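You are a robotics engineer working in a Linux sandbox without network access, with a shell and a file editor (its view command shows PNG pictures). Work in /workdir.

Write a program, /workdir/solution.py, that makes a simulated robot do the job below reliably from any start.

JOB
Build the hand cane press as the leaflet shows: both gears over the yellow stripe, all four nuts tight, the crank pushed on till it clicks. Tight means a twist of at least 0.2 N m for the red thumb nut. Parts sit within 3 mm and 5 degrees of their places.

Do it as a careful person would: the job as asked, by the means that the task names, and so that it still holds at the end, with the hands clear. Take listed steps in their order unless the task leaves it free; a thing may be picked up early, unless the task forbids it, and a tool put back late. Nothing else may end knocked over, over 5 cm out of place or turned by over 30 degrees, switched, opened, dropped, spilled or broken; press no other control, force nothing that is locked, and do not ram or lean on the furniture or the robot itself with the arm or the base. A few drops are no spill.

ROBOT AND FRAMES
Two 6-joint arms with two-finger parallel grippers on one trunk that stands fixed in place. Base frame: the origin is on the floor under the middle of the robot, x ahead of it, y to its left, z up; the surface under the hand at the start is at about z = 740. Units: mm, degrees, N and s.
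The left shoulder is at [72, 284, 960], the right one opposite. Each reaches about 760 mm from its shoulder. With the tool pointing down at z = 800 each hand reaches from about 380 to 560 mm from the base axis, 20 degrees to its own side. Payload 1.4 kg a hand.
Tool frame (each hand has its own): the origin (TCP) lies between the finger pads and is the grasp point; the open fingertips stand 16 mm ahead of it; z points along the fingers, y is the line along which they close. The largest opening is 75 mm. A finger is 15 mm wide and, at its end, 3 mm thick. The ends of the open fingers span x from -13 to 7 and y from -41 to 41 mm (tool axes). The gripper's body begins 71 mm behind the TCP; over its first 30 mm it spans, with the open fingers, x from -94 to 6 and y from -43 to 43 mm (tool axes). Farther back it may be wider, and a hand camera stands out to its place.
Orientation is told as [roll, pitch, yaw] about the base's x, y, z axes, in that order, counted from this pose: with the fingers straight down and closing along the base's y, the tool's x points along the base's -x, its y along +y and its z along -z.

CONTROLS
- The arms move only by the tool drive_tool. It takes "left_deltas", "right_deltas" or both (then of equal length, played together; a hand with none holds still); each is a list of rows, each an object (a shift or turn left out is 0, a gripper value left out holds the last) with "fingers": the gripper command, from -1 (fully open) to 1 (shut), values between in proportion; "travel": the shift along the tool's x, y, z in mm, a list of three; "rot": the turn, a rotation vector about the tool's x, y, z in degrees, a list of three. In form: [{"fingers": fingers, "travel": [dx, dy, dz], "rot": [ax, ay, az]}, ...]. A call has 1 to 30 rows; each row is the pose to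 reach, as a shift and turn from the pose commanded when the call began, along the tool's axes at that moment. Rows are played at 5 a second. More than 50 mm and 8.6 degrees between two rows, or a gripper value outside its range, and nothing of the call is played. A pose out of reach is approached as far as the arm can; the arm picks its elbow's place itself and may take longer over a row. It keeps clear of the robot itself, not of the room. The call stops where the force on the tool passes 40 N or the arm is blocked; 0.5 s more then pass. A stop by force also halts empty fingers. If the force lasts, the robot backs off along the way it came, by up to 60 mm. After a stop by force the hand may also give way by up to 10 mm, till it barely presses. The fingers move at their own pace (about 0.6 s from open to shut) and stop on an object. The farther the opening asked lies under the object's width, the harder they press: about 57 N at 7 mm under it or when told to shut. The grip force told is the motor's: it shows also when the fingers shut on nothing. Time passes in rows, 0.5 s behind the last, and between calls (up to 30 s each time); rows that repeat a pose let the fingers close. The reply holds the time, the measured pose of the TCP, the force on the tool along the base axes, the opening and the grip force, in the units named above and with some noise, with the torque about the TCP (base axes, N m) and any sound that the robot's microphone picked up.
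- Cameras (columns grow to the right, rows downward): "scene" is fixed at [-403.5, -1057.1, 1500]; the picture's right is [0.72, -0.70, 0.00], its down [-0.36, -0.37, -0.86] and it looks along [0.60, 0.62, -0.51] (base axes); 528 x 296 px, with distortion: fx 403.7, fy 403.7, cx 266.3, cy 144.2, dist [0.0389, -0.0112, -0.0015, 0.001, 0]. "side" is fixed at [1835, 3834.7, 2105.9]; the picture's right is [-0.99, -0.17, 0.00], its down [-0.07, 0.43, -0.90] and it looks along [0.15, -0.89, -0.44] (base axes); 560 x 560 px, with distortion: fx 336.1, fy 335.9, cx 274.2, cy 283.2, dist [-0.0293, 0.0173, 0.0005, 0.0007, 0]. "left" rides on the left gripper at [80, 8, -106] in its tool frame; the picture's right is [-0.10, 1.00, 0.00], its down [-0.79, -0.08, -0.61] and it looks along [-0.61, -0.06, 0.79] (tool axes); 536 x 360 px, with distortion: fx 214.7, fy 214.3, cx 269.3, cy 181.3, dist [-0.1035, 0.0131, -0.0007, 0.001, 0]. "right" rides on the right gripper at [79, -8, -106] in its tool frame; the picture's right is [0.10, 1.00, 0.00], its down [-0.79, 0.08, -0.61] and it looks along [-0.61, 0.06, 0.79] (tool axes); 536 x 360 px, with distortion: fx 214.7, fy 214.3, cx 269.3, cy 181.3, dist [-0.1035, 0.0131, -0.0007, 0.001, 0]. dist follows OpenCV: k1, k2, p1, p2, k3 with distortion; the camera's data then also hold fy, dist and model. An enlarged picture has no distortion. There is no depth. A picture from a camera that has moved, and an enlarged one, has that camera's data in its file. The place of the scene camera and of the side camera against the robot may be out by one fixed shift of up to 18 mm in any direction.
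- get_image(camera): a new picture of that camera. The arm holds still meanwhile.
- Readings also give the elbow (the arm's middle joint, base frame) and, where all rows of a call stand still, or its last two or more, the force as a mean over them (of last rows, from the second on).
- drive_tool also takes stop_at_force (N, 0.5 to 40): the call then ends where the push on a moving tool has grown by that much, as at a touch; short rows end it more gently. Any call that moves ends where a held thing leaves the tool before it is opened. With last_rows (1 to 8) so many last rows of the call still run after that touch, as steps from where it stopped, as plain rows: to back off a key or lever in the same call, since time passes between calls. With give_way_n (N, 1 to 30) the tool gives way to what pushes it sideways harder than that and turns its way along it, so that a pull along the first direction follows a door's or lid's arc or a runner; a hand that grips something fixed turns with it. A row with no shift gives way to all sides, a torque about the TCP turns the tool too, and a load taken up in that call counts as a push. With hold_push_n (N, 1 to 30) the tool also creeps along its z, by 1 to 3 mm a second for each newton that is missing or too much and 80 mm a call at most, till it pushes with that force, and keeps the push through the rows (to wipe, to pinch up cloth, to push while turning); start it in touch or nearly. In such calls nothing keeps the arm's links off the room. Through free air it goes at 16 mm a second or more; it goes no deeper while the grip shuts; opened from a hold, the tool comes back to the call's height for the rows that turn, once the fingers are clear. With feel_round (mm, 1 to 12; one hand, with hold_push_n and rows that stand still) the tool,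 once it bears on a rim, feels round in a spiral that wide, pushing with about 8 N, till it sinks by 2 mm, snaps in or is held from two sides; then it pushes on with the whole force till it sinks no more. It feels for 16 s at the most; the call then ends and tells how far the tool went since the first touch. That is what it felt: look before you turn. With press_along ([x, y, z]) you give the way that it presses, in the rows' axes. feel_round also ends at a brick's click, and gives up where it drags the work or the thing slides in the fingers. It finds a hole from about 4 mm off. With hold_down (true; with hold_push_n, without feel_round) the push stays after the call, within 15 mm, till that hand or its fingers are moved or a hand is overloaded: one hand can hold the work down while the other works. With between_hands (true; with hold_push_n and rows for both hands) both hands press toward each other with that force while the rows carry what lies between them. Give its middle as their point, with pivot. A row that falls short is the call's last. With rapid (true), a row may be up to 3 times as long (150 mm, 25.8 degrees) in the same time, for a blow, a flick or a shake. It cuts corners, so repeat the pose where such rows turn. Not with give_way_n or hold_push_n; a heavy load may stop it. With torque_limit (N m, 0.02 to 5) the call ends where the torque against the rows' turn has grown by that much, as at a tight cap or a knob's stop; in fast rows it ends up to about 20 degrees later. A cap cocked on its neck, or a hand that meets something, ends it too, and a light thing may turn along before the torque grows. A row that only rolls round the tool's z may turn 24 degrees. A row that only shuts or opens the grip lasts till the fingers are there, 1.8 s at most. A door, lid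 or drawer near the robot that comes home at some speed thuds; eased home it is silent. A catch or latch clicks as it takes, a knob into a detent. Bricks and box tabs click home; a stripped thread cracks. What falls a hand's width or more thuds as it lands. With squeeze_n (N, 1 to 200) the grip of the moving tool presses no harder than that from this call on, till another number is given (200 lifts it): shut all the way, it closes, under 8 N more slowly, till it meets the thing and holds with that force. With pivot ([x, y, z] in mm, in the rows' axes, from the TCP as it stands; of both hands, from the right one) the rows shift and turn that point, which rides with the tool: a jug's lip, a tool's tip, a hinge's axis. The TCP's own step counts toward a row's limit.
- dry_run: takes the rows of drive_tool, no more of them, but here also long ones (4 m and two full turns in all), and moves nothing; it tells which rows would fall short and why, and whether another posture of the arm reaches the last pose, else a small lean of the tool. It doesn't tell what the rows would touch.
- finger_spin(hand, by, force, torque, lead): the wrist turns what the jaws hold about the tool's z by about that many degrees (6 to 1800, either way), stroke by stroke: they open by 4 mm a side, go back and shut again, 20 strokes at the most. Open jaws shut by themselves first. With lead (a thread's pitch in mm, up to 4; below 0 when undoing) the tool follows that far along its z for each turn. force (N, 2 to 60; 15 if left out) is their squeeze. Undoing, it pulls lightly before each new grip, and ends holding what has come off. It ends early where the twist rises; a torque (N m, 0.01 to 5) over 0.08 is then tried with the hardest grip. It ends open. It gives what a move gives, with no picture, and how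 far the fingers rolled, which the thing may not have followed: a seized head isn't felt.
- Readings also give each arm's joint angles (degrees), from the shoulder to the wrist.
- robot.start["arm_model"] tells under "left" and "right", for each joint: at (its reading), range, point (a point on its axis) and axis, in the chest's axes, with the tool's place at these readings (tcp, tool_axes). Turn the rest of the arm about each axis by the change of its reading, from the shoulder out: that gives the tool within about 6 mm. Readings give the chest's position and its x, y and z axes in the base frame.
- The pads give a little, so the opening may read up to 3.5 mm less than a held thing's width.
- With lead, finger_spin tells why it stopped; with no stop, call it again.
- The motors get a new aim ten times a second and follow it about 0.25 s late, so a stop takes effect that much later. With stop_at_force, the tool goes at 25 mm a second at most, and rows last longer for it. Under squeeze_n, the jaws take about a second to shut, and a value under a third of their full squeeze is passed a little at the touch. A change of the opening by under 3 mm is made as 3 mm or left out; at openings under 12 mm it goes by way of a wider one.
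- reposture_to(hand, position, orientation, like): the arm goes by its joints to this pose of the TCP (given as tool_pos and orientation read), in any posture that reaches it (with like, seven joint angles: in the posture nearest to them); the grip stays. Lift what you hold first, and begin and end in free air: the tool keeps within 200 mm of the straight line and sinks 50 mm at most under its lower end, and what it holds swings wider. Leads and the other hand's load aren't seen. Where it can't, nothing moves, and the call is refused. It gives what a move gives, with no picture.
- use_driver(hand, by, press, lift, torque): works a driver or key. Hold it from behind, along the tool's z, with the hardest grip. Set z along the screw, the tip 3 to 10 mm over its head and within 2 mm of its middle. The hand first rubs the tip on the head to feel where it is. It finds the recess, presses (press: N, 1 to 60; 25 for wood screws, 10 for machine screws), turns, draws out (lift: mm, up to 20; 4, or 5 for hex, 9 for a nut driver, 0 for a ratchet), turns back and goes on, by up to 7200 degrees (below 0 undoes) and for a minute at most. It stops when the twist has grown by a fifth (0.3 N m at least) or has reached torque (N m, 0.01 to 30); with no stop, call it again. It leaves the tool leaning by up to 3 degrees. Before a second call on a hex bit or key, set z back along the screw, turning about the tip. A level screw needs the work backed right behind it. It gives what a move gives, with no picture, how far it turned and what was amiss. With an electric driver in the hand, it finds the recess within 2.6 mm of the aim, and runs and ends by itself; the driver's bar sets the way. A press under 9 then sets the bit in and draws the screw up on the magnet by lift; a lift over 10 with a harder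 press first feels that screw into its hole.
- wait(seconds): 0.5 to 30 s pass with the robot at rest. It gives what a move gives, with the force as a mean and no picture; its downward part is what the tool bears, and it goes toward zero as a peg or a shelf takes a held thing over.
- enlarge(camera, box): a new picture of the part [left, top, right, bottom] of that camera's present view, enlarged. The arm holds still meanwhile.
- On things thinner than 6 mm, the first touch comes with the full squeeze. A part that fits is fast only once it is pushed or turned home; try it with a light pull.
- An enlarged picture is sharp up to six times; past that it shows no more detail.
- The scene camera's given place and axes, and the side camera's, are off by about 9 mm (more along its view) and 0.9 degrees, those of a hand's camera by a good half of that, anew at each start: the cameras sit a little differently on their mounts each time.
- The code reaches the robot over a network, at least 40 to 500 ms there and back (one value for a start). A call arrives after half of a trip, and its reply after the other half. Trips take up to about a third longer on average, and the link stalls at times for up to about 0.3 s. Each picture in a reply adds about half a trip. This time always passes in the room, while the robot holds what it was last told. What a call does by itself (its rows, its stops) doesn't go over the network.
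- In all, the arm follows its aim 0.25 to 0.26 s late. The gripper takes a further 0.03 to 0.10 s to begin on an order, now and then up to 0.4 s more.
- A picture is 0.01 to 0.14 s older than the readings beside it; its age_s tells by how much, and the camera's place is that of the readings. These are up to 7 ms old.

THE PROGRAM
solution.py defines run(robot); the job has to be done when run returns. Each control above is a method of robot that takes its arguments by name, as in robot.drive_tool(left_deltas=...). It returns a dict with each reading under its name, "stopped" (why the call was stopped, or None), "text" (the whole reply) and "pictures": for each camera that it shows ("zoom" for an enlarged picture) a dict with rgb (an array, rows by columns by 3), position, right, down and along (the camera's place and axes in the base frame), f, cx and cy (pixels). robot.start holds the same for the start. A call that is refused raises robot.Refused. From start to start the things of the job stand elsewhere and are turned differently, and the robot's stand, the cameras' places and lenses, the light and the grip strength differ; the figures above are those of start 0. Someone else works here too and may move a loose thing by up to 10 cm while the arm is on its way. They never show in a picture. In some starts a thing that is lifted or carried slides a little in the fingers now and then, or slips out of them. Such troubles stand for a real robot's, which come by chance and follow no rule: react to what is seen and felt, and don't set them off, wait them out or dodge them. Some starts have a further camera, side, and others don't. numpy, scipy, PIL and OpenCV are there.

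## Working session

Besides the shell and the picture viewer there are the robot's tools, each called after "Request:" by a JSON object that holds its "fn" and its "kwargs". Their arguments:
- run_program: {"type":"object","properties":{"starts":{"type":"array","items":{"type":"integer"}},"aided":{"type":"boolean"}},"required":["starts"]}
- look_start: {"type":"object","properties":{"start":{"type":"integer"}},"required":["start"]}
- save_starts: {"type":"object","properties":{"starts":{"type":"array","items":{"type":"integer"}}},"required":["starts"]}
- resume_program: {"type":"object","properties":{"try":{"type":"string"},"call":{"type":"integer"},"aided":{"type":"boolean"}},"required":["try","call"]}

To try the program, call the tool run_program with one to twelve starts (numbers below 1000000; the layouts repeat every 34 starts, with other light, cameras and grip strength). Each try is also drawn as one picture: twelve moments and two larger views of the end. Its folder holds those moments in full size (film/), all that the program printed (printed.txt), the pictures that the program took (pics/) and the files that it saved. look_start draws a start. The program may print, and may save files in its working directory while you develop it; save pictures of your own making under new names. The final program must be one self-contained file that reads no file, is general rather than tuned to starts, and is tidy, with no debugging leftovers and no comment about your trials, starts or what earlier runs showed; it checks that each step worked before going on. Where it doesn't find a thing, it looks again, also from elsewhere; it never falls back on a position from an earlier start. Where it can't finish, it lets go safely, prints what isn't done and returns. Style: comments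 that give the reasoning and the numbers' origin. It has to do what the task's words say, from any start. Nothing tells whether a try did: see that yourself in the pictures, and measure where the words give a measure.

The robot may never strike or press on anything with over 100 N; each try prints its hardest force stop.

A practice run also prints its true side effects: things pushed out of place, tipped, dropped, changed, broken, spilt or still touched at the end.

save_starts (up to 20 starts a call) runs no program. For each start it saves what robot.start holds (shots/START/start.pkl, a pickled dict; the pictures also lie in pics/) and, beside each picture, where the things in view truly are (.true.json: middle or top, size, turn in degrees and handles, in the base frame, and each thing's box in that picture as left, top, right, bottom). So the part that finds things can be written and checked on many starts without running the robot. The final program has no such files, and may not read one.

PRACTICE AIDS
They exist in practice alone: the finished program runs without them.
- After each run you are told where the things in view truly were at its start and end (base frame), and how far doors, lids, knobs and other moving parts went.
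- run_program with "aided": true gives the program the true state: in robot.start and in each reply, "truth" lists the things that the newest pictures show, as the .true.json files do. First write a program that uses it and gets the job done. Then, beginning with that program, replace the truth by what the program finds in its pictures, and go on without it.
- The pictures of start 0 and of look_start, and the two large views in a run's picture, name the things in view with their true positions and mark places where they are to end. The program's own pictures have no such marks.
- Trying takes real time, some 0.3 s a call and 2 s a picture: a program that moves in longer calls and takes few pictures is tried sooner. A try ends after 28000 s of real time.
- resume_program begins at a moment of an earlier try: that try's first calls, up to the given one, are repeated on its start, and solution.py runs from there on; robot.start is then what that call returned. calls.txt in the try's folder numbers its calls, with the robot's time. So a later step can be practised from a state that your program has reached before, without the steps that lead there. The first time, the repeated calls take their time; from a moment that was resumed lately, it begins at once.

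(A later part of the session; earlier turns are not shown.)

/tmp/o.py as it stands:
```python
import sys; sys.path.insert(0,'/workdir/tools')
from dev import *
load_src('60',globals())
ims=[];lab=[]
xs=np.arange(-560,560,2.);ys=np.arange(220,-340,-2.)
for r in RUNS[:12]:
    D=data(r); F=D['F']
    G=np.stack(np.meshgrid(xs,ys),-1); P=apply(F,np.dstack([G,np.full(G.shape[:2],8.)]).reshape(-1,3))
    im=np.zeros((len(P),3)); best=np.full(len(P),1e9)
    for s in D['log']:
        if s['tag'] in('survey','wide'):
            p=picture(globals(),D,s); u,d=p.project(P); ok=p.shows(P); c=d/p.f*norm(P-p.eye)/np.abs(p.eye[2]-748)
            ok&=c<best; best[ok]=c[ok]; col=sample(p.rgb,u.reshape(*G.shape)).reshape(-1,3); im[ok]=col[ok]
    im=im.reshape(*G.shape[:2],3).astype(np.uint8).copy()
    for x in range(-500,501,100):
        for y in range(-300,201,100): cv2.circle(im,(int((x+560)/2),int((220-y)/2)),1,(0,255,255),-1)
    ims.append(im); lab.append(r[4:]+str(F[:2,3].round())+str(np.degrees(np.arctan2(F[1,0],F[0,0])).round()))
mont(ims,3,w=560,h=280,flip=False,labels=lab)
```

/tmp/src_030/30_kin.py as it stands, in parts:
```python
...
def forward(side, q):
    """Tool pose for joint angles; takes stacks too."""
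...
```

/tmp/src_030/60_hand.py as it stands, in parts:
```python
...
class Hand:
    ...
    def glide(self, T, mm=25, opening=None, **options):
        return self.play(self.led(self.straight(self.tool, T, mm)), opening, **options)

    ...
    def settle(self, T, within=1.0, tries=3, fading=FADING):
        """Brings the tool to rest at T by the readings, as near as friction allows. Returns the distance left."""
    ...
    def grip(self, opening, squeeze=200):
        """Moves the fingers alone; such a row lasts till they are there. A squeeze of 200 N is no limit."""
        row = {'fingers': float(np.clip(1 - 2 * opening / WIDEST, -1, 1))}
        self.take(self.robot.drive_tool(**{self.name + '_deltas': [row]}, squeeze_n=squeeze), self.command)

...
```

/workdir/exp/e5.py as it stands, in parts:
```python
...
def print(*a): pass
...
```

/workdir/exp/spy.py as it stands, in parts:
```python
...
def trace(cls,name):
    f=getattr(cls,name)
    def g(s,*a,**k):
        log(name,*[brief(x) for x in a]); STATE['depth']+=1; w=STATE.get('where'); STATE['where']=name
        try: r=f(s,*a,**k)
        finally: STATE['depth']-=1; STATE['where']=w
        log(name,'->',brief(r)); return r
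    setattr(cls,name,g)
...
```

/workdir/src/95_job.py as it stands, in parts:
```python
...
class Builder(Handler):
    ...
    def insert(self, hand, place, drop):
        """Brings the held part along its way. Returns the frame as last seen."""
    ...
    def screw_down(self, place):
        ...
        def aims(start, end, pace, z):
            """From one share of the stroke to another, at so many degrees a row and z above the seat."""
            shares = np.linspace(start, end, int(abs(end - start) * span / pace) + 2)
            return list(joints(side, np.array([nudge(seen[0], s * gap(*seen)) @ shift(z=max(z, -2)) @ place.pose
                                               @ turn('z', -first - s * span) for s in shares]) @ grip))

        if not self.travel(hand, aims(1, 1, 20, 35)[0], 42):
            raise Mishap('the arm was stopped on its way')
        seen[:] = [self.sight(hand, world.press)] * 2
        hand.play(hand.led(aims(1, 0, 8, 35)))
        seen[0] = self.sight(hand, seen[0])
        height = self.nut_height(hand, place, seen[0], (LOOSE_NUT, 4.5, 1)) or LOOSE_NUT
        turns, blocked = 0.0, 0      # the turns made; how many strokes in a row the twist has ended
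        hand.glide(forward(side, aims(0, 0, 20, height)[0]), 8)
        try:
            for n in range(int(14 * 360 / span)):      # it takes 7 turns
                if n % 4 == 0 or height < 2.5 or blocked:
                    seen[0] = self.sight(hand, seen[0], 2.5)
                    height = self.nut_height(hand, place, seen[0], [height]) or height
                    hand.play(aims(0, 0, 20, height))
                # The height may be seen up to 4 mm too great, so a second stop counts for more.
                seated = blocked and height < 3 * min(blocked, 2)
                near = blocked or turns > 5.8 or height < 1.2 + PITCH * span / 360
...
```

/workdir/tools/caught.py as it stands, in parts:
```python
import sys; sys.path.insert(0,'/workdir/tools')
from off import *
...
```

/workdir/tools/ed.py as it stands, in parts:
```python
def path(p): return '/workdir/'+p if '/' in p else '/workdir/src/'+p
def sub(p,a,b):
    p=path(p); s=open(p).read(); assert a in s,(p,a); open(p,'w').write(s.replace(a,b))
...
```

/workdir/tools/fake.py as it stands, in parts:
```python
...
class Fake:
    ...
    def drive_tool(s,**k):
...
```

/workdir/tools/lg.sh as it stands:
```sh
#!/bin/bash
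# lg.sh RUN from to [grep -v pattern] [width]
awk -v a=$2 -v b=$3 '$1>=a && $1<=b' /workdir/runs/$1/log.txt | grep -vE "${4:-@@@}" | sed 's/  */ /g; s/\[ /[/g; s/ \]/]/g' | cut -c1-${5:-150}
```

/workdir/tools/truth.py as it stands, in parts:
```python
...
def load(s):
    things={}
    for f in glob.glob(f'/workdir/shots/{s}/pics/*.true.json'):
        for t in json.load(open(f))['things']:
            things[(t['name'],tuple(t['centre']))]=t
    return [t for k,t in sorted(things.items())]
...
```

```bash
cd /workdir && diff -r /tmp/src_030 src; tools/lg.sh 030_start60 450 462 @@@ 170
```

```text
diff -r /tmp/src_030/90_bench.py src/90_bench.py
177c177,180
<     def tour(self, turned=0, distance=310):
---
>     def tour(self, again=False):
>         """Pictures of the whole table; the second time from nearer, from another side, and out to its rims."""
>         spots = (((50, -200), (190, -240), (350, -240), (450, -90), (350, 10), (280, -110), (190, -20)) if again else
>                  ((50, -170), (200, -160), (360, -160), (360, 10), (200, 10)))      # from the frame's first stand
179c182
<         for side, (x, y) in itertools.product(self.hands, ((50, -170), (200, -160), (360, -160), (360, 10), (200, 10))):
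---
>         for side, (x, y) in itertools.product(self.hands, spots):
182c185
<             picture = self.overview(hand, point, turned * hand.side, distance)
---
>             picture = self.overview(hand, point, 25 * hand.side, 260) if again else self.overview(hand, point)
206c209
<             self.note_parts(self.tour(25, 260))
---
>             self.note_parts(self.tour(again=True))
diff -r /tmp/src_030/92_handle.py src/92_handle.py
16a17,19
>         if thorough and score < GOOD_FIT:      # along the line of sight a fit sticks most easily
>             starts = [T] + [shift(*mm * unit(ray[:2])) @ T for mm in (-12, -6, 6, 12)]
>             score, share, T = best_fit(picture, kind, starts, stiffness, 4, screens)
73c76,77
<             if not self.travel(hand, joints(side, lifted(tool, HOVER)), openings[(clear + openings / 100).argmax()]):
---
>             there = self.travel(hand, joints(side, lifted(tool, HOVER)), openings[(clear + openings / 100).argmax()])
>             if not there or not self.inspect(hand, part):
75,76d78
<             if not self.inspect(hand, part):
<                 return None
134a137
>         opening = min(hand.width + 2 + 2 * play, WIDEST)
136c139,141
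<         hand.grip(min(hand.width + 2 + 2 * play, WIDEST))
---
>         hand.grip(opening)
>         if hand.width + 5 < hand.opening < opening - 2:      # the fingers' backs have met something and would wedge there
>             hand.grip(hand.opening - 3)
diff -r /tmp/src_030/95_job.py src/95_job.py
37c37
<                 if not self.note_parts(self.tour()) and not self.note_parts(self.tour(25, 260)):
---
>                 if not self.note_parts(self.tour()) and not self.note_parts(self.tour(again=True)):
 450 right glide [432.3 65.5 917.2] miss [-0.2 -1.1 -0.6 0. 0. 0.2] F [-1.8 -0.7 0.4] open 39.10
 451 right glide [432.3 65.5 910.2] miss [-1.6 0.6 -2.8 0. 0.2 0.] F [3.6 2.8 1.2] open 39.10
 451 advance -> True
 451 insert -> T[431.7 16.6 739.5]
 451 HELD insert [-64.6 -1.6 155.1] [-0.2 0. 0.] F [3.6 2.8 1.2]
 452 right rattle [430.7 66.1 907.4] miss [-0.1 1.5 2.1 0.4 -0.2 0.3] F [-8.4 -7.5 -3.1] open 39.10
 452 let_go right 3
 454 right grip 47.10 -> 41.40 0.2 moved [-0.4 -0.2 0.2 -0. 0.2 0.]
 454 let_go -> None
 455 put_in -> (right,black block>[-64. 0. 139.5])
 455 check_place right black block>[-64. 0. 139.5]
 455 sight right T[433.6 16.4 740.]
 456 fit ['frame'] 0.62 266 [-0.3 -1.3 2. 0.4 0.3 -0.3]
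 456 sight -> T[433.3 15.2 742.]
 457 best black block 0.84 0.60 [-0.5 -0.1 0.9 0.2 0.3 0.6]
 457 check_place -> None
 457 fit_one -> None
 457 TRUTH [426.0, 28.0] -87.00 short[-9,0,73]y89t90 long-[5,0,126]y89t90 juice[0,0,28]y0t0 pulp[-1,-1,29]y0t0 brass[-64,1,59]y0t0 white[-64,1,100]y-1t0 black[65,0,140]y0
 457 CHECKPOINT s6_1 call 457 t 693.60 cpu 58.10 rss 427 03:58:37
 457 empty_hands
 457 empty_hands -> None
 457 fit_one (bridge>[64. 0. 160.5],bridge>[-64. 0. 160.5])
 457 put_in (bridge>[64. 0. 160.5],bridge>[-64. 0. 160.5])
 457 fetch (bridge>[64. 0. 160.5],bridge>[-64. 0. 160.5])
 457 take bridge@[535.4 -303.7 754.9] -1 .
 458 !! drive_tool stopped in row 8 (right hand): the force on the tool passed its limit at 40 N (the readings are from after the stop); the commanded pose is now the mea
 460 right arch [1.7 47.9 70.5 55.2 18.9 71.9] miss [-103. 362.5 85.8 5.9 -13.1 161.6] dq [38.29, 1.96, -21.29, 8.05, -43.26, -118.59]
 462 right arch [1.7 47.9 70.5 55.2 18.9 71.9] miss [-1. 2.4 -2.5 0.3 0.3 0.5] dq [0.18, 0.24, 0.13, -0.12, -0.33, -0.26]
 462 inspect right bridge@[535.4 -303.7 754.9]
```

```bash
cd /workdir && sed -n 448,462p runs/030_start60/calls.txt | cut -c1-260; python3 - <<'EOF'
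import pickle
t=pickle.load(open('/workdir/runs/030_start60/trace.pkl','rb'))
print(type(t), len(t))
e=t[450] if isinstance(t,list) else None
print(type(e)); print(str(e)[:600])
EOF
```

```text
448 678.6 s drive_tool
449 680.8 s drive_tool
450 681.9 s drive_tool
451 683.0 s drive_tool
452 684.6 s drive_tool
453 685.7 s drive_tool
454 691.4 s drive_tool
455 693.6 s drive_tool
456 693.8 s enlarge
457 694.1 s enlarge
458 696.6 s drive_tool
459 698.0 s reposture_to
460 698.9 s reposture_to
461 705.6 s drive_tool
462 706.4 s drive_tool
<class 'list'> 861
<class 'dict'>
{'j': array([31.7, 28. ,  0. , 77. , 67.9, 98.5, 33.6]), 'pos': array([391.8,  95.4, 943. ]), 'call': 650, 'side': 1, 'q': array([-31.71081885,  28.03898661,  76.91407513,  67.93121527,
        -8.4614172 , -33.5714123 ]), 'aim': array([-31.96640565,  26.92463454,  77.70427968,  67.31472029,
        -8.99688569, -33.95095034]), 'F': array([ 6.2, -2.5,  2.6]), 'M': array([ 0.  ,  0.1 , -0.05]), 'part': 'nut', 'where': 'insert', 'tag': None, 'true': array([-32.74194069,  27.98087495,  77.0214051 ,  64.66821588,
        -7.0871616 , -32.98302527]), 'bias': array([-0.00168587, -0.0230669 ,  0.0199
```

```bash
cd /workdir && cat exp/spy.py | head -150; cat exp/o.py exp/r1.py
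```

```text
# ---- development wrapper: logs, overlays, checkpoints ----
import pickle,time,os,functools,traceback,builtins
np.set_printoptions(precision=1,suppress=True,linewidth=200)
LOGF=open('log.txt','w'); os.makedirs('ov',exist_ok=True); os.makedirs('ck',exist_ok=True)
STATE=dict(calls=0,depth=0,pic=None,t=0.)
def log(*a):
    LOGF.write(f"{STATE['calls']:4d} {'  '*STATE['depth']}"+' '.join(f'{x:.2f}' if isinstance(x,(float,np.floating)) else str(x) for x in a)+'\n'); LOGF.flush()
SHAPES={k.name:k.shape for k in [*SOUGHT,LONG]}; SHAPES.update(frame=FRAME,cradles=CRADLES,f0=FINGER_SHAPES[0],f1=FINGER_SHAPES[1],body=BODY_SHAPE)
NAMED={**{'S'+n:s for n,s in SHAPES.items()},**{'K'+k.name:k for k in [*SOUGHT,LONG]}}
class Spy:
    def __init__(s,r): s.r=r; s.start=r.start
    def __getattr__(s,n):
        f=getattr(s.r,n)
        if n=='Refused': return f
        def g(**k):
            r=f(**k); STATE['calls']+=1; STATE['t']=r.get('time',STATE['t']); STATE['reply']=r
            if r.get('truth'): STATE['truth']=r['truth']
            if STATE['t']>globals().get('LIMIT',1e9): raise KeyboardInterrupt('time')
            t=r['text']; extra=[l for l in t.split('\n') if l.strip() and not l.startswith(('left_','right_','time','chest')) and 'joints allow' not in l and not l.startswith(('stops so far','hardest press','head pan'))]
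            if n!='enlarge' and (r['stopped'] or extra): log('!!',n,r['stopped'],' | '.join(extra)[:400])
            return r
        return g
def flush_pic():
    p=STATE['pic']
    if p is None: return
    im=(255*np.clip(p.rgb/255,0,1)**0.8).astype(np.uint8); im=cv2.resize(im,None,fx=2,fy=2,interpolation=cv2.INTER_CUBIC)
    for (S,_),(T,scr) in p.fits.items():
        k,_=S.seen_edges(apply(inv(T),p.eye)); X=apply(T,S.points[k]); X=X[p.shows(X,scr)]
        for a,b in (p.project(X)[0]*2+.5).round().astype(int): cv2.circle(im,(int(a),int(b)),1,(255,0,255) if S is FRAME else (0,255,255),-1)
    cv2.imwrite(f'ov/{p.n:04d}.jpg',im[::-1,::-1,::-1],[1,88]); STATE['pic']=None
_look,_fit,_like=Hand.look,fit,likeness
def look_(s,*a,**k):
    flush_pic(); p=_look(s,*a,**k); p.n=STATE['calls']; p.fits={}; STATE['pic']=p
    d=dict(STATE['reply']['pictures']['zoom']); d['rgb']=cv2.imencode('.png',d['rgb'])[1]
    pickle.dump(dict(pic=d,camera=p.camera,tool=s.tool,opening=s.opening,gains=s.gains.copy(),side=s.side,held=s.held if s.part else None,kind=s.part.kind.name if s.part else None,
        press=JOB[0].world.press if JOB and JOB[0].world else None,where=STATE.get('where')),open(f'ov/{p.n:04d}.pkl','wb'))
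    return p
Hand.look=look_
def fit(picture,shape,T,stiffness,reaches,colour=None,screens=(),belief=None,most=400):
    r=_fit(picture,shape,T,stiffness,reaches,colour,screens,belief,most)
    if not STATE.get('quiet') and hasattr(picture,'fits'):
        picture.fits[(shape,tuple(np.round(T[:3,3]/40)))]=(r[0],screens)
        log('fit',[n for n,s in SHAPES.items() if s is shape],r[1],r[2].count,gap(T,r[0]))
    return r
def likeness(picture,kind,T,screens=()):
    r=_like(picture,kind,T,screens)
    if not STATE.get('quiet'): log('likeness',kind.name,*r)
    return r
_best=best_fit
def best_fit(picture,kind,starts,stiffness,mm,screens=()):
    q=STATE.get('quiet'); STATE['quiet']=True
    try: r=_best(picture,kind,starts,stiffness,mm,screens)
    finally: STATE['quiet']=q
    if not q and hasattr(picture,'fits'):
        key=(kind.shape,tuple(np.round(r[2][:3,3]/40)))
        picture.scores=getattr(picture,'scores',{})
        if r[0]>picture.scores.get(key,-1): picture.scores[key]=r[0]; picture.fits[key]=(r[2],screens)
        log('best',kind.name,r[0],r[1],gap(starts[0],r[2]))
    return r
def _mishap(s,*a):
    Exception.__init__(s,*a); log('MISHAP',*a)
Mishap.__init__=_mishap
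def quiet(name):
    f=globals()[name]
    def g(*a,**k):
        q=STATE.get('quiet'); STATE['quiet']=True
        try: r=f(*a,**k)
        finally: STATE['quiet']=q
        if not q and name=='recognise':
            log('recognise',a[1].name,r[0])
            if r[1] is not None: a[0].fits[(a[1].shape,'r')]=(r[1],())
        if name=='find_parts':
            for p in r:
                log('found',p.kind.name,p.middle,'up',p.pose[2,:3])
                for pic in a[0]: pic.fits[(p.kind.shape,id(p))]=(p.pose,())
            for pic in a[0]: STATE['pic']=pic; flush_pic()
        return r
    globals()[name]=g
for n in ('recognise','find_parts','seek_frame'): quiet(n)
def brief(x):
    if isinstance(x,Hand): return x.name
    if isinstance(x,Part): return f'{x.kind.name}@{x.middle}'
    if isinstance(x,Place): return f'{x.kind.name}>{x.pose[:3,3]}'
    if isinstance(x,np.ndarray): return f'T{x[:3,3]}' if x.shape==(4,4) else str(x) if x.size<8 else '.'
    if isinstance(x,(tuple,list)) and len(x)<5: return '('+','.join(brief(y) for y in x)+')'
    if isinstance(x,(float,np.floating)): return f'{x:.2f}'
    return str(x) if isinstance(x,(int,bool,str,np.integer,np.bool_,type(None))) else '.'
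def trace(cls,name):
    f=getattr(cls,name)
    def g(s,*a,**k):
        log(name,*[brief(x) for x in a]); STATE['depth']+=1; w=STATE.get('where'); STATE['where']=name
        try: r=f(s,*a,**k)
        finally: STATE['depth']-=1; STATE['where']=w
        log(name,'->',brief(r)); return r
    setattr(cls,name,g)
def aimed(name):
    f=getattr(Hand,name)
    def g(s,T,*a,**k):
        r=f(s,T,*a,**k); log(s.name,name,T[:3,3],'miss',gap(T,s.tool),'F',s.reading('contact_force'),'open',s.opening); return r
    setattr(Hand,name,g)
for n in ('glide','settle'): aimed(n)
aimed('rattle')
_grip=Hand.grip
def grip_(s,o,*a,**k):
    T=s.tool; _grip(s,o,*a,**k); log(s.name,'grip',o,'->',s.opening,s.reading('finger_force'),'moved',gap(T,s.tool))
Hand.grip=grip_
_both=drive_both
def drive_both(hands,aims,*a,**k):
    r=_both(hands,aims,*a,**k); log('both',*[f"{h.tool[:3,3]} lag{gap(forward(h.side,q[-1]),h.tool)} F{h.reading('contact_force')}" for h,q in zip(hands,aims)]); return r
_arch=Bench.arch
def arch_(s,h,q,*a):
    r=_arch(s,h,q,*a); log(h.name,'arch',q,'miss',gap(forward(h.side,q),h.tool),'dq',(h.q-q).round(2).tolist()); return r
Bench.arch=arch_
for c in (Bench,Handler,Builder):
    for n,f in list(vars(c).items()):
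        if callable(f) and not isinstance(f,staticmethod) and n not in('__init__','arch','travel','viewpoint','sight_frame','balance','relocate','attempt','end_costs','fit_frame','build','left_to_do','check_way'): trace(c,n)
def held_log(name):
    f=getattr(Builder,name)
    def g(s,hand,*a,**k):
        r=None
        try: r=f(s,hand,*a,**k); return r
        finally:
            if hand.part:
                press=r if isinstance(r,np.ndarray) else a[1] if name=='push_on' else None
                if press is not None:
                    T=inv(press)@hand.tool@hand.held; log('HELD',name,T[:3,3],rotvec(T[:3,:3]),'F',hand.reading('contact_force'))
    setattr(Builder,name,g)
for n in ('insert','push_on','line_up'): held_log(n)
def truth():
    T=STATE.get('truth') or []; f=[t for t in T if 'frame' in t['name']]
    if not f: return log('TRUTH none')
    F=pose((*f[0]['centre'][:2],740),rot('z',f[0]['yaw'])); W=JOB[0].world.press
    if F[:3,0]@W[:3,0]<0: F=F@turn('z',180)
    out=[]
    for t in T:
        c=apply(inv(F),t['centre'])
        if abs(c[0])<150 and abs(c[1])<90 and t is not f[0]: out.append(f"{t['name'].split()[0][:5]}{c.round().astype(int).tolist()}y{(t['yaw']-f[0]['yaw']+90)%180-90:.0f}t{t['tilt']}".replace(' ',''))
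    log('TRUTH',f[0]['centre'][:2],f[0]['yaw'],' '.join(out))
JOB=[]; TRACE=[]
_take=Hand.take
def take_(s,reply,command):
    _take(s,reply,command); TRACE.append(dict(j=s.reading('joint angles'),pos=s.reading('tool_pos'),call=STATE['calls'],side=s.side,q=s.read_q,aim=joints(s.side,s.command),F=s.reading('contact_force'),M=s.reading('ft_torque'),part=s.part.kind.name if s.part else None,where=STATE.get('where'),tag=STATE.get('tag'),true=s.q,bias=s.bias.copy(),held=s.held))
Hand.take=take_
class P(pickle.Pickler):
    def persistent_id(s,o):
        if isinstance(o,Spy): return 'robot'
        if isinstance(o,(Shape,Kind)):
            for n,v in NAMED.items():
                if v is o: return n
        if isinstance(o,type) and o.__name__ in('Hand','Part','World','Ground','Place','Builder'): return 'C'+o.__name__
ORDER=range(11)
LIMIT=2900
@guarded
def run(robot):
    job=Builder(robot); JOB[:]=[job]
    job.get_bearings(); job.survey(); checkpoint(job,'survey')
    job.attempt(job.draw_near,job.end_costs); checkpoint(job,'near')
    failed=set()
    for n in ORDER:
        step=job.steps[n]
        for m in range(step[0].kind.count):
            if failed & {2,3,4,5} and n in (3,4,5,6,10) or 7 in failed and n==8: continue
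            try: job.attempt(job.fit_one,step)
            except Unfinished as e: log('UNFINISHED',e); failed.add(n)
            truth(); checkpoint(job,f's{n}_{m}')
    job.stand_clear()
    job.view_frame(job.hands[-1],60,45,0); truth()
    job.view_frame(job.hands[1],20,50,0); truth()
    print('failed',failed,'doubts',job.doubts)
```

```bash
cd /workdir && python3 - <<'EOF'
import pickle, numpy as np
np.set_printoptions(precision=1,suppress=True)
t=pickle.load(open('/workdir/runs/030_start60/trace.pkl','rb'))
for e in t:
    if 449<=e['call']<=462: print(e['call'],e['side'],e['pos'],e['F'],e['M'],e['where'],e['aim']-e['q'])
EOF
python3 - <<'EOF'
import pickle
for n in (456,457):
    d=pickle.load(open(f'/workdir/runs/030_start60/ov/{n:04d}.pkl','rb')); print(n,d['opening'],d['tool'].round(2))
EOF
```

```text
449 -1 [424.8  75.7 928.4] [ 0.  -0.3 -0.9] [-0.   0.   0.1] line_up [-0.1 -0.2 -0.3 -0.  -0.3 -0.3]
450 -1 [425.6  74.8 920.3] [-1.8 -0.7  0.4] [-0.1  0.  -0.1] advance [-0.2  0.6  0.2 -0.6 -0.6 -0.4]
451 -1 [424.1  76.5 911.2] [3.6 2.8 1.2] [-0.1  0.1  0.1] advance [ 0.1  0.6 -0.3  0.   0.4  0.2]
452 -1 [424.   78.  913.3] [-8.4 -7.5 -3.1] [ 0.1 -0.1  0.1] put_in [ 0.3 -0.2 -0.3 -1.2 -1.   0. ]
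453 -1 [424.8  77.1 913.2] [2.8 2.4 0.3] [-0.  0.  0.] let_go [ 0.1 -0.1 -0.3  0.2 -0.1 -0.1]
454 -1 [424.4  76.9 913.4] [3.  2.1 1.7] [-0.1  0.2  0. ] let_go [ 0.1 -0.1 -0.2  0.  -0.  -0.1]
455 -1 [425.7  73.7 917.5] [-14.3  -8.  -18.8] [ 0.1 -0.5  0.1] put_in [-0.5 -4.1 -3.3  2.5 -1.9  1.5]
460 -1 [424.   72.5 917.5] [-2.8 -2.8 -0.2] [-0.1  0.   0. ] take [-0.1 -0.   0.5 -1.  -0.1 -0.1]
461 -1 [ 541.8 -285.3  872. ] [3.9 0.4 2. ] [0.1 0.1 0. ] take [-0.2  0.6  0.4 -0.4  0.3  0.3]
462 -1 [ 533.7 -285.7  826.9] [4.7 1.8 2.1] [-0.   0.1  0. ] take [-0.2  0.5  0.5 -0.4  0.3  0.2]
456 42.0 [[ 0.0000e+00 -1.0000e+00 -6.0000e-02  4.3329e+02]
 [-8.6000e-01 -3.0000e-02  5.1000e-01  6.1910e+01]
 [-5.1000e-01  5.0000e-02 -8.6000e-01  9.1362e+02]
 [ 0.0000e+00  0.0000e+00  0.0000e+00  1.0000e+00]]
457 42.0 [[ 0.0000e+00 -1.0000e+00 -6.0000e-02  4.3321e+02]
 [-8.6000e-01 -3.0000e-02  5.1000e-01  6.1920e+01]
 [-5.1000e-01  5.0000e-02 -8.6000e-01  9.1384e+02]
 [ 0.0000e+00  0.0000e+00  0.0000e+00  1.0000e+00]]
```

```bash
cd /workdir && cat > solution.py <<'EOF'
import numpy as np
def run(robot):
    r=robot.start
    def show(r): print(r['right_opening'], r['right_finger_force'], r['right_tool_pos'], r['right_contact_force'], r['stopped'])
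    show(r)
    o=r['right_opening']
    r=robot.drive_tool(right_deltas=[{'fingers':1-2*o/75}],squeeze_n=200); show(r)
    r=robot.drive_tool(right_deltas=[{'travel':[0,0,0]}]*3); show(r)
    # straight up, in tool axes (tool z = [-.06,.51,-.86], x = [0,-.86,-.51])
    up=np.array([-0.51,0.05,-0.86])
    for k in range(4):
        r=robot.drive_tool(right_deltas=[{'travel':(up*s).tolist()} for s in (4,8,8,8)]); show(r)
    robot.get_image(camera='right')
EOF
```

```text
(no output)
```

Request:
{"fn": "resume_program", "kwargs": {"try": "030_start60", "call": 454, "aided": true}}

```text
start 60: the program ran to its end; ended at 700 s after 7 calls; force stops 0; side effects: cp frame is still touched; picture: runs/031_start60/film.png
truly, at the start (base frame, mm): short-shafted roller middle [543.0, 306.0, 780.0], turned -119.0 degrees; hand press frame middle [565.0, 33.0, 831.0], turned -88.0 degrees; long-shafted roller middle [634.0, 311.0, 780.0], turned -122.0 degrees; juice pan middle [453.0, 345.0, 761.0], turned -79.0 degrees; pulp strainer middle [478.0, 214.0, 758.0], turned -79.0 degrees; feed plate middle [390.0, 268.0, 760.0], turned -79.0 degrees; brass bearing block middle [456.0, -130.0, 762.0], turned -90.0 degrees; white spacer block middle [497.0, -113.0, 775.0], turned 18.0 degrees; black top block middle [370.0, -169.0, 761.0], turned 90.0 degrees; clamp bridge middle [614.0, -130.0, 755.0], turned -90.0 degrees; brass bearing block middle [445.0, -267.0, 762.0], turned 123.0 degrees; white spacer block middle [451.0, -191.0, 775.0], turned -69.0 degrees; black top block middle [367.0, -226.0, 761.0], turned 165.0 degrees; clamp bridge middle [539.0, -291.0, 755.0], turned -160.0 degrees; red thumb nut middle [356.0, -336.0, 756.0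], turned -7.0 degrees; red thumb nut middle [361.0, -94.0, 756.0], turned -4.0 degrees
truly, at the end (base frame, mm): short-shafted roller middle [426.0, 37.0, 813.0], turned 2.0 degrees; hand press frame middle [426.0, 28.0, 831.0], turned -87.0 degrees; long-shafted roller middle [426.0, 23.0, 866.0], turned -178.0 degrees; juice pan middle [426.0, 28.0, 768.0], turned -87.0 degrees; pulp strainer middle [425.0, 29.0, 769.0], turned -87.0 degrees; feed plate middle [391.0, 268.0, 760.0], turned -79.0 degrees; brass bearing block middle [424.0, 92.0, 799.0], turned -87.0 degrees; white spacer block middle [423.0, 92.0, 840.0], turned -88.0 degrees; black top block middle [429.0, -37.0, 880.0], turned 93.0 degrees; clamp bridge middle [614.0, -130.0, 755.0], turned -90.0 degrees; brass bearing block middle [429.0, -36.0, 799.0], turned 92.0 degrees; white spacer block middle [429.0, -37.0, 840.0], turned -87.0 degrees; black top block middle [423.0, 92.0, 880.0], turned -87.0 degrees; clamp bridge middle [539.0, -291.0, 755.0], turned -160.0 degrees; red thumb nut middle [356.0, -336.0, 756.0], turned -7.0 degrees; red thumb nut middle [330.0, 190.0, 748.0], turned 152.0 degrees
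41.4 0.1 [424.4, 77.2, 913.2] [2.7, 1.4, 0.8] None
41.4 0.0 [424.4, 77.2, 913.2] [2.3, 1.4, 0.0] None
41.4 0.0 [424.4, 77.2, 913.2] [2.4, 1.0, 0.5] None
41.4 0.0 [424.7, 76.8, 913.4] [-4.3, -2.0, -4.6] None
41.4 0.2 [425.2, 76.1, 914.0] [-6.7, -3.6, -8.0] None
41.6 0.0 [425.5, 75.1, 914.8] [-7.1, -3.4, -10.4] None
41.6 0.1 [425.7, 75.0, 915.3] [-6.0, -2.6, -13.4] None
```

```bash
cd /workdir && cat > solution.py <<'EOF'
import numpy as np
def run(robot):
    r=robot.start
    def show(r): print(r['right_opening'], r['right_finger_force'], r['right_tool_pos'], r['right_contact_force'], r['stopped'])
    show(r)
    o=r['right_opening']
    robot.get_image(camera='right')
    r=robot.drive_tool(right_deltas=[{'fingers':1-2*(o-4)/75}],squeeze_n=200); show(r)
    r=robot.drive_tool(right_deltas=[{'fingers':1-2*(o-0.5)/75}],squeeze_n=200); show(r)
    r=robot.drive_tool(right_deltas=[{'travel':[0,0,0]}]*3); show(r)
    up=np.array([-0.51,0.05,-0.86])
    for k in range(4):
        r=robot.drive_tool(right_deltas=[{'travel':(up*s).tolist()} for s in (4,8,8,8)]); show(r)
    robot.get_image(camera='right')
EOF
grep -n "STUD_Y\|POST_TOP\|STUD_TOP" src/40_models.py; ls runs/031_start60/pics | head
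```

```text
11:STUD_Y, STUD_TOP, POST_TOP = 30.0, 181.5, 153.0
22:    post = prism('x', x, [(16.3, WALL_TOP), (41.7, WALL_TOP), (41.7, POST_TOP), (20.3, POST_TOP), (16.3, POST_TOP - 4)])
23:    stud = lathe('z', [(POST_TOP, 3.7), (STUD_TOP - 0.7, 3.7), (STUD_TOP, 3.2)], (CHEEK_X, STUD_Y), 16)
33:    shape.plain = (z < np.where(y < -50, PIER_TOP, POST_TOP) + 0.1) & (x > -75)      # not steel, not the stripe
49:    holes = [face_circle('z', 6.8 * s, 5, (0, STUD_Y * t), s, 40) for s in (1, -1) for t in (1, -1)]
508_right.json
508_right.png
```

Request:
{"fn": "resume_program", "kwargs": {"try": "030_start60", "call": 454, "aided": false}}

```text
start 60: the program ran to its end; ended at 702 s after 9 calls; force stops 0; side effects: none; picture: runs/032_start60/film.png
truly, at the start (base frame, mm): short-shafted roller middle [543.0, 306.0, 780.0], turned -119.0 degrees; hand press frame middle [565.0, 33.0, 831.0], turned -88.0 degrees; long-shafted roller middle [634.0, 311.0, 780.0], turned -122.0 degrees; juice pan middle [453.0, 345.0, 761.0], turned -79.0 degrees; pulp strainer middle [478.0, 214.0, 758.0], turned -79.0 degrees; feed plate middle [390.0, 268.0, 760.0], turned -79.0 degrees; brass bearing block middle [456.0, -130.0, 762.0], turned -90.0 degrees; white spacer block middle [497.0, -113.0, 775.0], turned 18.0 degrees; black top block middle [370.0, -169.0, 761.0], turned 90.0 degrees; clamp bridge middle [614.0, -130.0, 755.0], turned -90.0 degrees; brass bearing block middle [445.0, -267.0, 762.0], turned 123.0 degrees; white spacer block middle [451.0, -191.0, 775.0], turned -69.0 degrees; black top block middle [367.0, -226.0, 761.0], turned 165.0 degrees; clamp bridge middle [539.0, -291.0, 755.0], turned -160.0 degrees; red thumb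 nut middle [356.0, -336.0, 756.0], turned -7.0 degrees; red thumb nut middle [361.0, -94.0, 756.0], turned -4.0 degrees
truly, at the end (base frame, mm): short-shafted roller middle [426.0, 37.0, 813.0], turned 2.0 degrees; hand press frame middle [426.0, 28.0, 831.0], turned -87.0 degrees; long-shafted roller middle [426.0, 23.0, 866.0], turned -178.0 degrees; juice pan middle [426.0, 28.0, 768.0], turned -87.0 degrees; pulp strainer middle [425.0, 29.0, 769.0], turned -87.0 degrees; feed plate middle [391.0, 268.0, 760.0], turned -79.0 degrees; white spacer block middle [424.0, 92.0, 840.0], turned -88.0 degrees; clamp bridge middle [614.0, -130.0, 755.0], turned -90.0 degrees; brass bearing block middle [429.0, -36.0, 799.0], turned 92.0 degrees; black top block middle [423.0, 92.0, 880.0], turned -87.0 degrees; clamp bridge middle [539.0, -291.0, 755.0], turned -160.0 degrees; red thumb nut middle [330.0, 190.0, 748.0], turned 152.0 degrees; press crank middle [645.0, -298.0, 760.0], turned 117.0 degrees; roller board middle [520.0, 293.0, 761.0], turned -79.0 degrees; bearing board middle [506.0, -215.0, 744.0], turned -90.0 degrees; cane press leaflet middle [778.0, -25.0, 873.0], turned -90.0 degrees
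41.4 0.1 [424.4, 77.2, 913.2] [2.7, 1.4, 0.8] None
37.4 0.0 [424.5, 77.7, 913.1] [4.1, 2.9, 1.3] None
40.3 0.0 [424.7, 77.5, 913.0] [0.6, 0.1, 0.1] None
40.3 0.0 [424.7, 77.5, 913.0] [0.3, -0.8, -0.1] None
40.3 0.0 [424.2, 76.6, 916.9] [-0.2, -0.2, -1.0] None
40.3 0.0 [423.7, 75.8, 923.1] [-1.7, -1.7, -2.4] None
40.3 0.1 [423.1, 75.1, 929.3] [-0.6, -0.9, -2.8] None
40.3 0.0 [423.0, 74.2, 937.0] [-1.1, -0.2, -2.0] None
```

```bash
cd /workdir && for d in runs/030_start* runs/029_start*; do grep -A1 -E "let_go (left|right)" $d/log.txt | grep " grip " | awk '{printf "%.1f\n", $4-$6}'; done | sort -n | awk '{a[NR]=$1} END{print NR, a[1], a[int(NR/20)], a[int(NR/2)], a[int(NR*0.95)], a[NR-3],a[NR-2], a[NR-1], a[NR]}'
cat > /tmp/e32.py <<'EOF'
import sys; sys.path.insert(0,'/workdir/tools')
from ed import *
sub('92_handle.py','''        if hand.width + 5 < hand.opening < opening - 2:      # the fingers' backs have met something and would wedge there
            hand.grip(hand.opening - 3)
''','''        if hand.opening < opening - 2:      # the fingers' backs are wedged; they ease off by a detour, as a step is 3 mm at least
            for eased in (hand.opening - 4, hand.opening - 0.5):
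                hand.grip(eased)
''')
sub('95_job.py','''        hand.glide(forward(side, aims(0, 0, 20, height)[0]), 8)
''','''        # The wrist may have stuck short of its aim, and a finger would then land on the nut.
        hand.settle(forward(side, aims(0, 0, 20, height + 22)[0]), 3)
        hand.glide(forward(side, aims(0, 0, 20, height)[0]), 8)
''')
EOF
python3 /tmp/e32.py; grep -n "screw_down" runs/030_start58/log.txt | head -30
```

```text
424 -0.5 -0.2 0.0 0.3 0.6 5.7 6.9 7.0
1573: 707   screw_down nut>[ 64. -30. 175.]
1748: 834   screw_down -> None
1808: 860   screw_down nut>[-64.  30. 175.]
1943: 957   screw_down -> None
2002: 980   screw_down nut>[ 64.  30. 175.]
2064:1005   screw_down nut>[ 64.  30. 175.]
2126:1030   screw_down nut>[ 64.  30. 175.]
2188:1055   screw_down nut>[ 64.  30. 175.]
2250:1080   screw_down nut>[ 64.  30. 175.]
2308:1100   screw_down nut>[ 64.  30. 175.]
2370:1125   screw_down nut>[ 64.  30. 175.]
2571:1268   screw_down -> None
2639:1296   screw_down nut>[-64. -30. 175.]
2820:1426   screw_down -> None
```

```bash
cd /workdir && for d in runs/030_start* runs/029_start*; do grep -B4 -A4 -E "let_go (left|right)" $d/log.txt | awk -v d=$d '/ grip /&&($4-$6>2)&&prev~/let_go/{print d, $0} {prev=$0}' | cut -c1-150; done; tools/lg.sh 030_start58 980 992 "fit \[|best" 170
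```

```text
runs/030_start60  454       right grip 47.10 -> 41.40 0.2 moved [-0.4 -0.2  0.2 -0.   0.2  0. ]
runs/030_start61  434       left grip 46.90 -> 40.00 0.0 moved [ 0.4 -0.2  0.1 -0.  -0.2  0. ]
runs/029_start37  503       left grip 47.00 -> 40.00 0.1 moved [-0.1 -0.   0.1 -0.   0.1 -0. ]
 980 put_in -> (right,nut>[64. 30. 175.])
 980 screw_down nut>[64. 30. 175.]
 981 play 2 {} True M [-0.05, -0.06, -0.07] F [3.2 0. 2.2] lag [-4.4 1. -1.5 0.6 0.3 0.1]
 981 right arch [-20. -8. 92. 78. 0. 0.] miss [-1. 0.8 1.3 -0.1 0. 0.3] dq [0.19, -0.2, -0.14, 0.3, 0.09, -0.15]
 982 play 2 {} True M [-0.05, -0.27, 0.11] F [-12. 5.6 -5.8] lag [-7.6 0.6 -4.6 0.6 2.3 -0.5]
 982 left arch [-25.4 49.8 38.9 85.3 34.6 79.7] miss [5.5 -4. 1.5 -0.9 -1.7 -0.3] dq [-0.13, -0.29, 0.34, -1.86, 0.05, 0.22]
 982 sight left T[435.3 98. 740.]
 983 sight -> T[435.1 93. 741.6]
 984 play 20 {} True M [-0.21, -0.17, -0.05] F [-0.5 1.3 -2.3] lag [-14.6 11.6 -1.4 3.5 3.3 0.1]
 984 sight left T[435.1 93. 741.6]
 985 sight -> T[434. 97.3 743.9]
 985 nut_height left nut>[64. 30. 175.] T[434. 97.3 743.9] (8.50,4.50,1)
 986 nut_height -> 7.35
 987 play 5 {} True M [-0.05, 0.09, -0.04] F [0.3 1.8 1.7] lag [-7.3 7.8 -8. 2.4 2.1 -0.1]
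 987 left glide [464.9 30.1 936.] miss [9. -7.3 12.3 -2.8 -3.3 0.6] F [0.3 1.8 1.7] open 41.80
 987 sight left T[434. 97.3 743.9] 2.50
 988 sight -> T[433.2 98.8 742.6]
 988 nut_height left nut>[64. 30. 175.] T[433.2 98.8 742.6] (7.35)
 989 nut_height -> 7.56
 990 play 2 {} True M [0.02, 0.13, 0.0] F [5. -5.4 6.3] lag [-10.3 8. -13.3 2.8 3.4 -0.4]
 991 left grip 0 -> 0.00 2.6 moved [-9.6 9.8 -3.1 2.7 2.4 -0.4]
 992 left grip 42 -> 42.20 0.0 moved [3.7 -2.1 -0.4 -0.3 -0.8 0.3]
 992 nut_height left nut>[64. 30. 175.] T[433.2 98.8 742.6] (8.50,4.50,1)
```

```bash
cd /workdir && python3 - <<'EOF'
import pickle, numpy as np
np.set_printoptions(precision=1,suppress=True,linewidth=160)
t=pickle.load(open('/workdir/runs/030_start58/trace.pkl','rb'))
for e in t:
    if 981<=e['call']<=1003 or 1125<=e['call']<=1142: print(e['call'],e['side'],'q',e['q'],'lag',e['aim']-e['q'],e['M'],'j',e['j'])
EOF
```

```text
981 -1 q [-20.9  -8.2  91.6  77.3  -0.1  -1.2] lag [-0.5 -0.6  0.8  0.3 -0.6 -0.4] [-0.1 -0.1 -0.1] j [-20.9  -8.2   0.   91.5  77.3  89.9  -1.2]
982 1 q [-28.1  49.6  37.5  80.4  31.3  81.6] lag [-0.2  1.1 -1.   2.5  0.5  0.3] [-0.1 -0.3  0.1] j [ 28.1  49.5   0.   37.8  80.2  58.8 -81.5]
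984 1 q [-43.1  55.3  27.3  83.9 -37.5 -80.2] lag [-0.3  0.9 -1.7  3.6 -0.6 -0.3] [-0.2 -0.2 -0.1] j [ 43.1  55.3   0.   27.3  83.9 127.4  80.2]
987 1 q [-43.2  49.9  40.2  77.5 -38.3 -81.6] lag [-0.   0.4  0.9  1.8 -0.4  0.1] [-0.1  0.1 -0. ] j [ 43.3  49.9   0.   40.3  77.5 128.4  81.7]
990 1 q [-43.2  49.7  40.8  77.  -38.4 -81.4] lag [-0.   0.9  1.1  2.2  0.1  0.5] [0.  0.1 0. ] j [ 43.2  49.5   0.   41.   76.8 128.4  81.4]
991 1 q [-43.2  49.5  41.7  79.5 -38.9 -81. ] lag [ 0.   1.1  0.2 -0.3  0.6 -0. ] [0.1 0.  0. ] j [ 43.2  49.5   0.   41.8  79.4 128.9  80.9]
992 1 q [-43.2  50.   41.   79.1 -39.2 -81.3] lag [-0.   0.6  0.9  0.1  0.9  0.3] [ 0.  -0.1  0. ] j [ 43.2  49.9   0.   41.2  79.  129.2  81.3]
994 1 q [-43.2  50.   40.9  79.3 -39.3 -81.3] lag [-0.1 -0.3  0.4 -0.3  0.1  0.1] [-0.  0.  0.] j [ 43.2  50.    0.   40.9  79.2 129.3  81.3]
995 1 q [-43.3  50.   40.9  79.2 -39.3 -81.3] lag [ 0.  -0.3  0.3 -0.2  0.1  0. ] [ 0. -0.  0.] j [ 43.3  50.    0.   40.9  79.2 129.3  81.3]
996 1 q [-43.2  54.5  26.6  83.5 -39.4 -81.4] lag [-0.   1.8 -3.8  4.   0.1  0.1] [-0.2 -0.3  0. ] j [ 43.2  54.6   0.   26.2  83.7 129.4  81.3]
997 1 q [-35.5   0.4  94.3  62.9  -6.9 -10.5] lag [-0.  -0.4  0.5 -0.5  0.1  0.1] [0.1 0.1 0.1] j [35.5  0.4  0.  94.2 62.9 97.  10.6]
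999 1 q [-14.    1.   97.4  61.5  13.9  47.9] lag [ 0.2  0.8  0.1 -0.2  0.3  0.4] [0.  0.  0.1] j [ 14.    1.    0.   97.5  61.5  76.1 -47.9]
1001 1 q [17.5 -7.9 90.3 74.8 -3.5  1.7] lag [ 0.2 -0.6 -0.7  0.6 -0.4 -0.6] [ 0.  0. -0.] j [-17.6  -7.9   0.   90.3  74.9  93.4  -1.8]
1002 -1 q [55.2 37.  46.4 80.5 10.4 34. ] lag [ 0.1  0.5 -0.1  0.1  0.4  0.2] [0.1 0.  0.1] j [ 55.2  37.    0.   46.4  80.4 100.4  34. ]
1126 -1 q [-21.1  -8.1  92.1  76.7  -0.2  -1. ] lag [-0.2 -0.6  0.1  0.8  0.4  0.4] [0.1 0.  0.1] j [-21.   -8.1   0.   92.1  76.7  89.9  -1. ]
1127 1 q [-27.9  49.8  36.3  80.1  31.2  81.3] lag [-0.3  1.2 -0.8  3.5  0.6  0.5] [-0.  -0.2  0.1] j [ 27.9  49.7   0.   36.5  80.   58.9 -81.3]
1129 1 q [-42.9  54.2  27.8  84.2 -37.3 -79.7] lag [-0.4  2.  -2.2  3.3 -0.7 -0.7] [-0.1 -0.2 -0.1] j [ 43.   54.    0.   28.3  83.9 127.3  79.7]
1132 1 q [-43.1  49.4  41.1  76.8 -38.4 -80.9] lag [-0.1  0.5  0.7  1.2 -0.4 -0.7] [ 0.1  0.2 -0.1] j [ 43.1  49.4   0.   41.1  76.9 128.5  81. ]
1135 1 q [-42.9  49.7  41.4  78.1 -38.4 -81. ] lag [-0.   0.7  0.7  0.7  0.3 -0. ] [-0.1 -0.1  0. ] j [ 43.   49.6   0.   41.7  78.  128.4  81. ]
1136 1 q [-43.   49.7  42.   78.8 -38.5 -81. ] lag [ 0.1  0.7  0.1  0.   0.4 -0.1] [-0.   0.1  0. ] j [ 43.   49.7   0.   41.9  78.9 128.5  81. ]
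1137 1 q [-28.1  47.9  44.3  74.9  31.1  81.2] lag [-0.1  2.9 -0.9  2.  -0.1  0.5] [0.1 0.1 0.1] j [ 28.1  47.9   0.   44.4  74.9  58.9 -81.3]
1138 1 q [-28.1  47.8  45.5  74.9  31.   80.9] lag [ 0.1  0.1 -1.2  0.1  0.1  0.3] [ 0.1  0.2 -0. ] j [ 28.1  47.7   0.   45.6  74.8  59.  -81. ]
1139 1 q [-28.1  47.8  45.5  74.9  31.   81. ] lag [ 0.   0.2 -1.2  0.1  0.1  0.2] [ 0.1  0.1 -0. ] j [ 28.1  47.7   0.   45.7  74.8  59.  -81. ]
1141 1 q [-42.8  49.1  43.6  77.8 -37.3 -80.4] lag [-0.2  1.3 -1.2  0.9 -0.8 -0.7] [-0.1 -0.  -0.1] j [ 42.8  49.1   0.   43.5  77.8 127.3  80.4]
1142 1 q [-42.9  50.5  42.2  78.6 -37.8 -81. ] lag [-0.1 -0.1  0.1  0.1 -0.3 -0. ] [-0.1 -0.1  0. ] j [ 42.9  50.5   0.   42.2  78.6 127.8  81.1]
```

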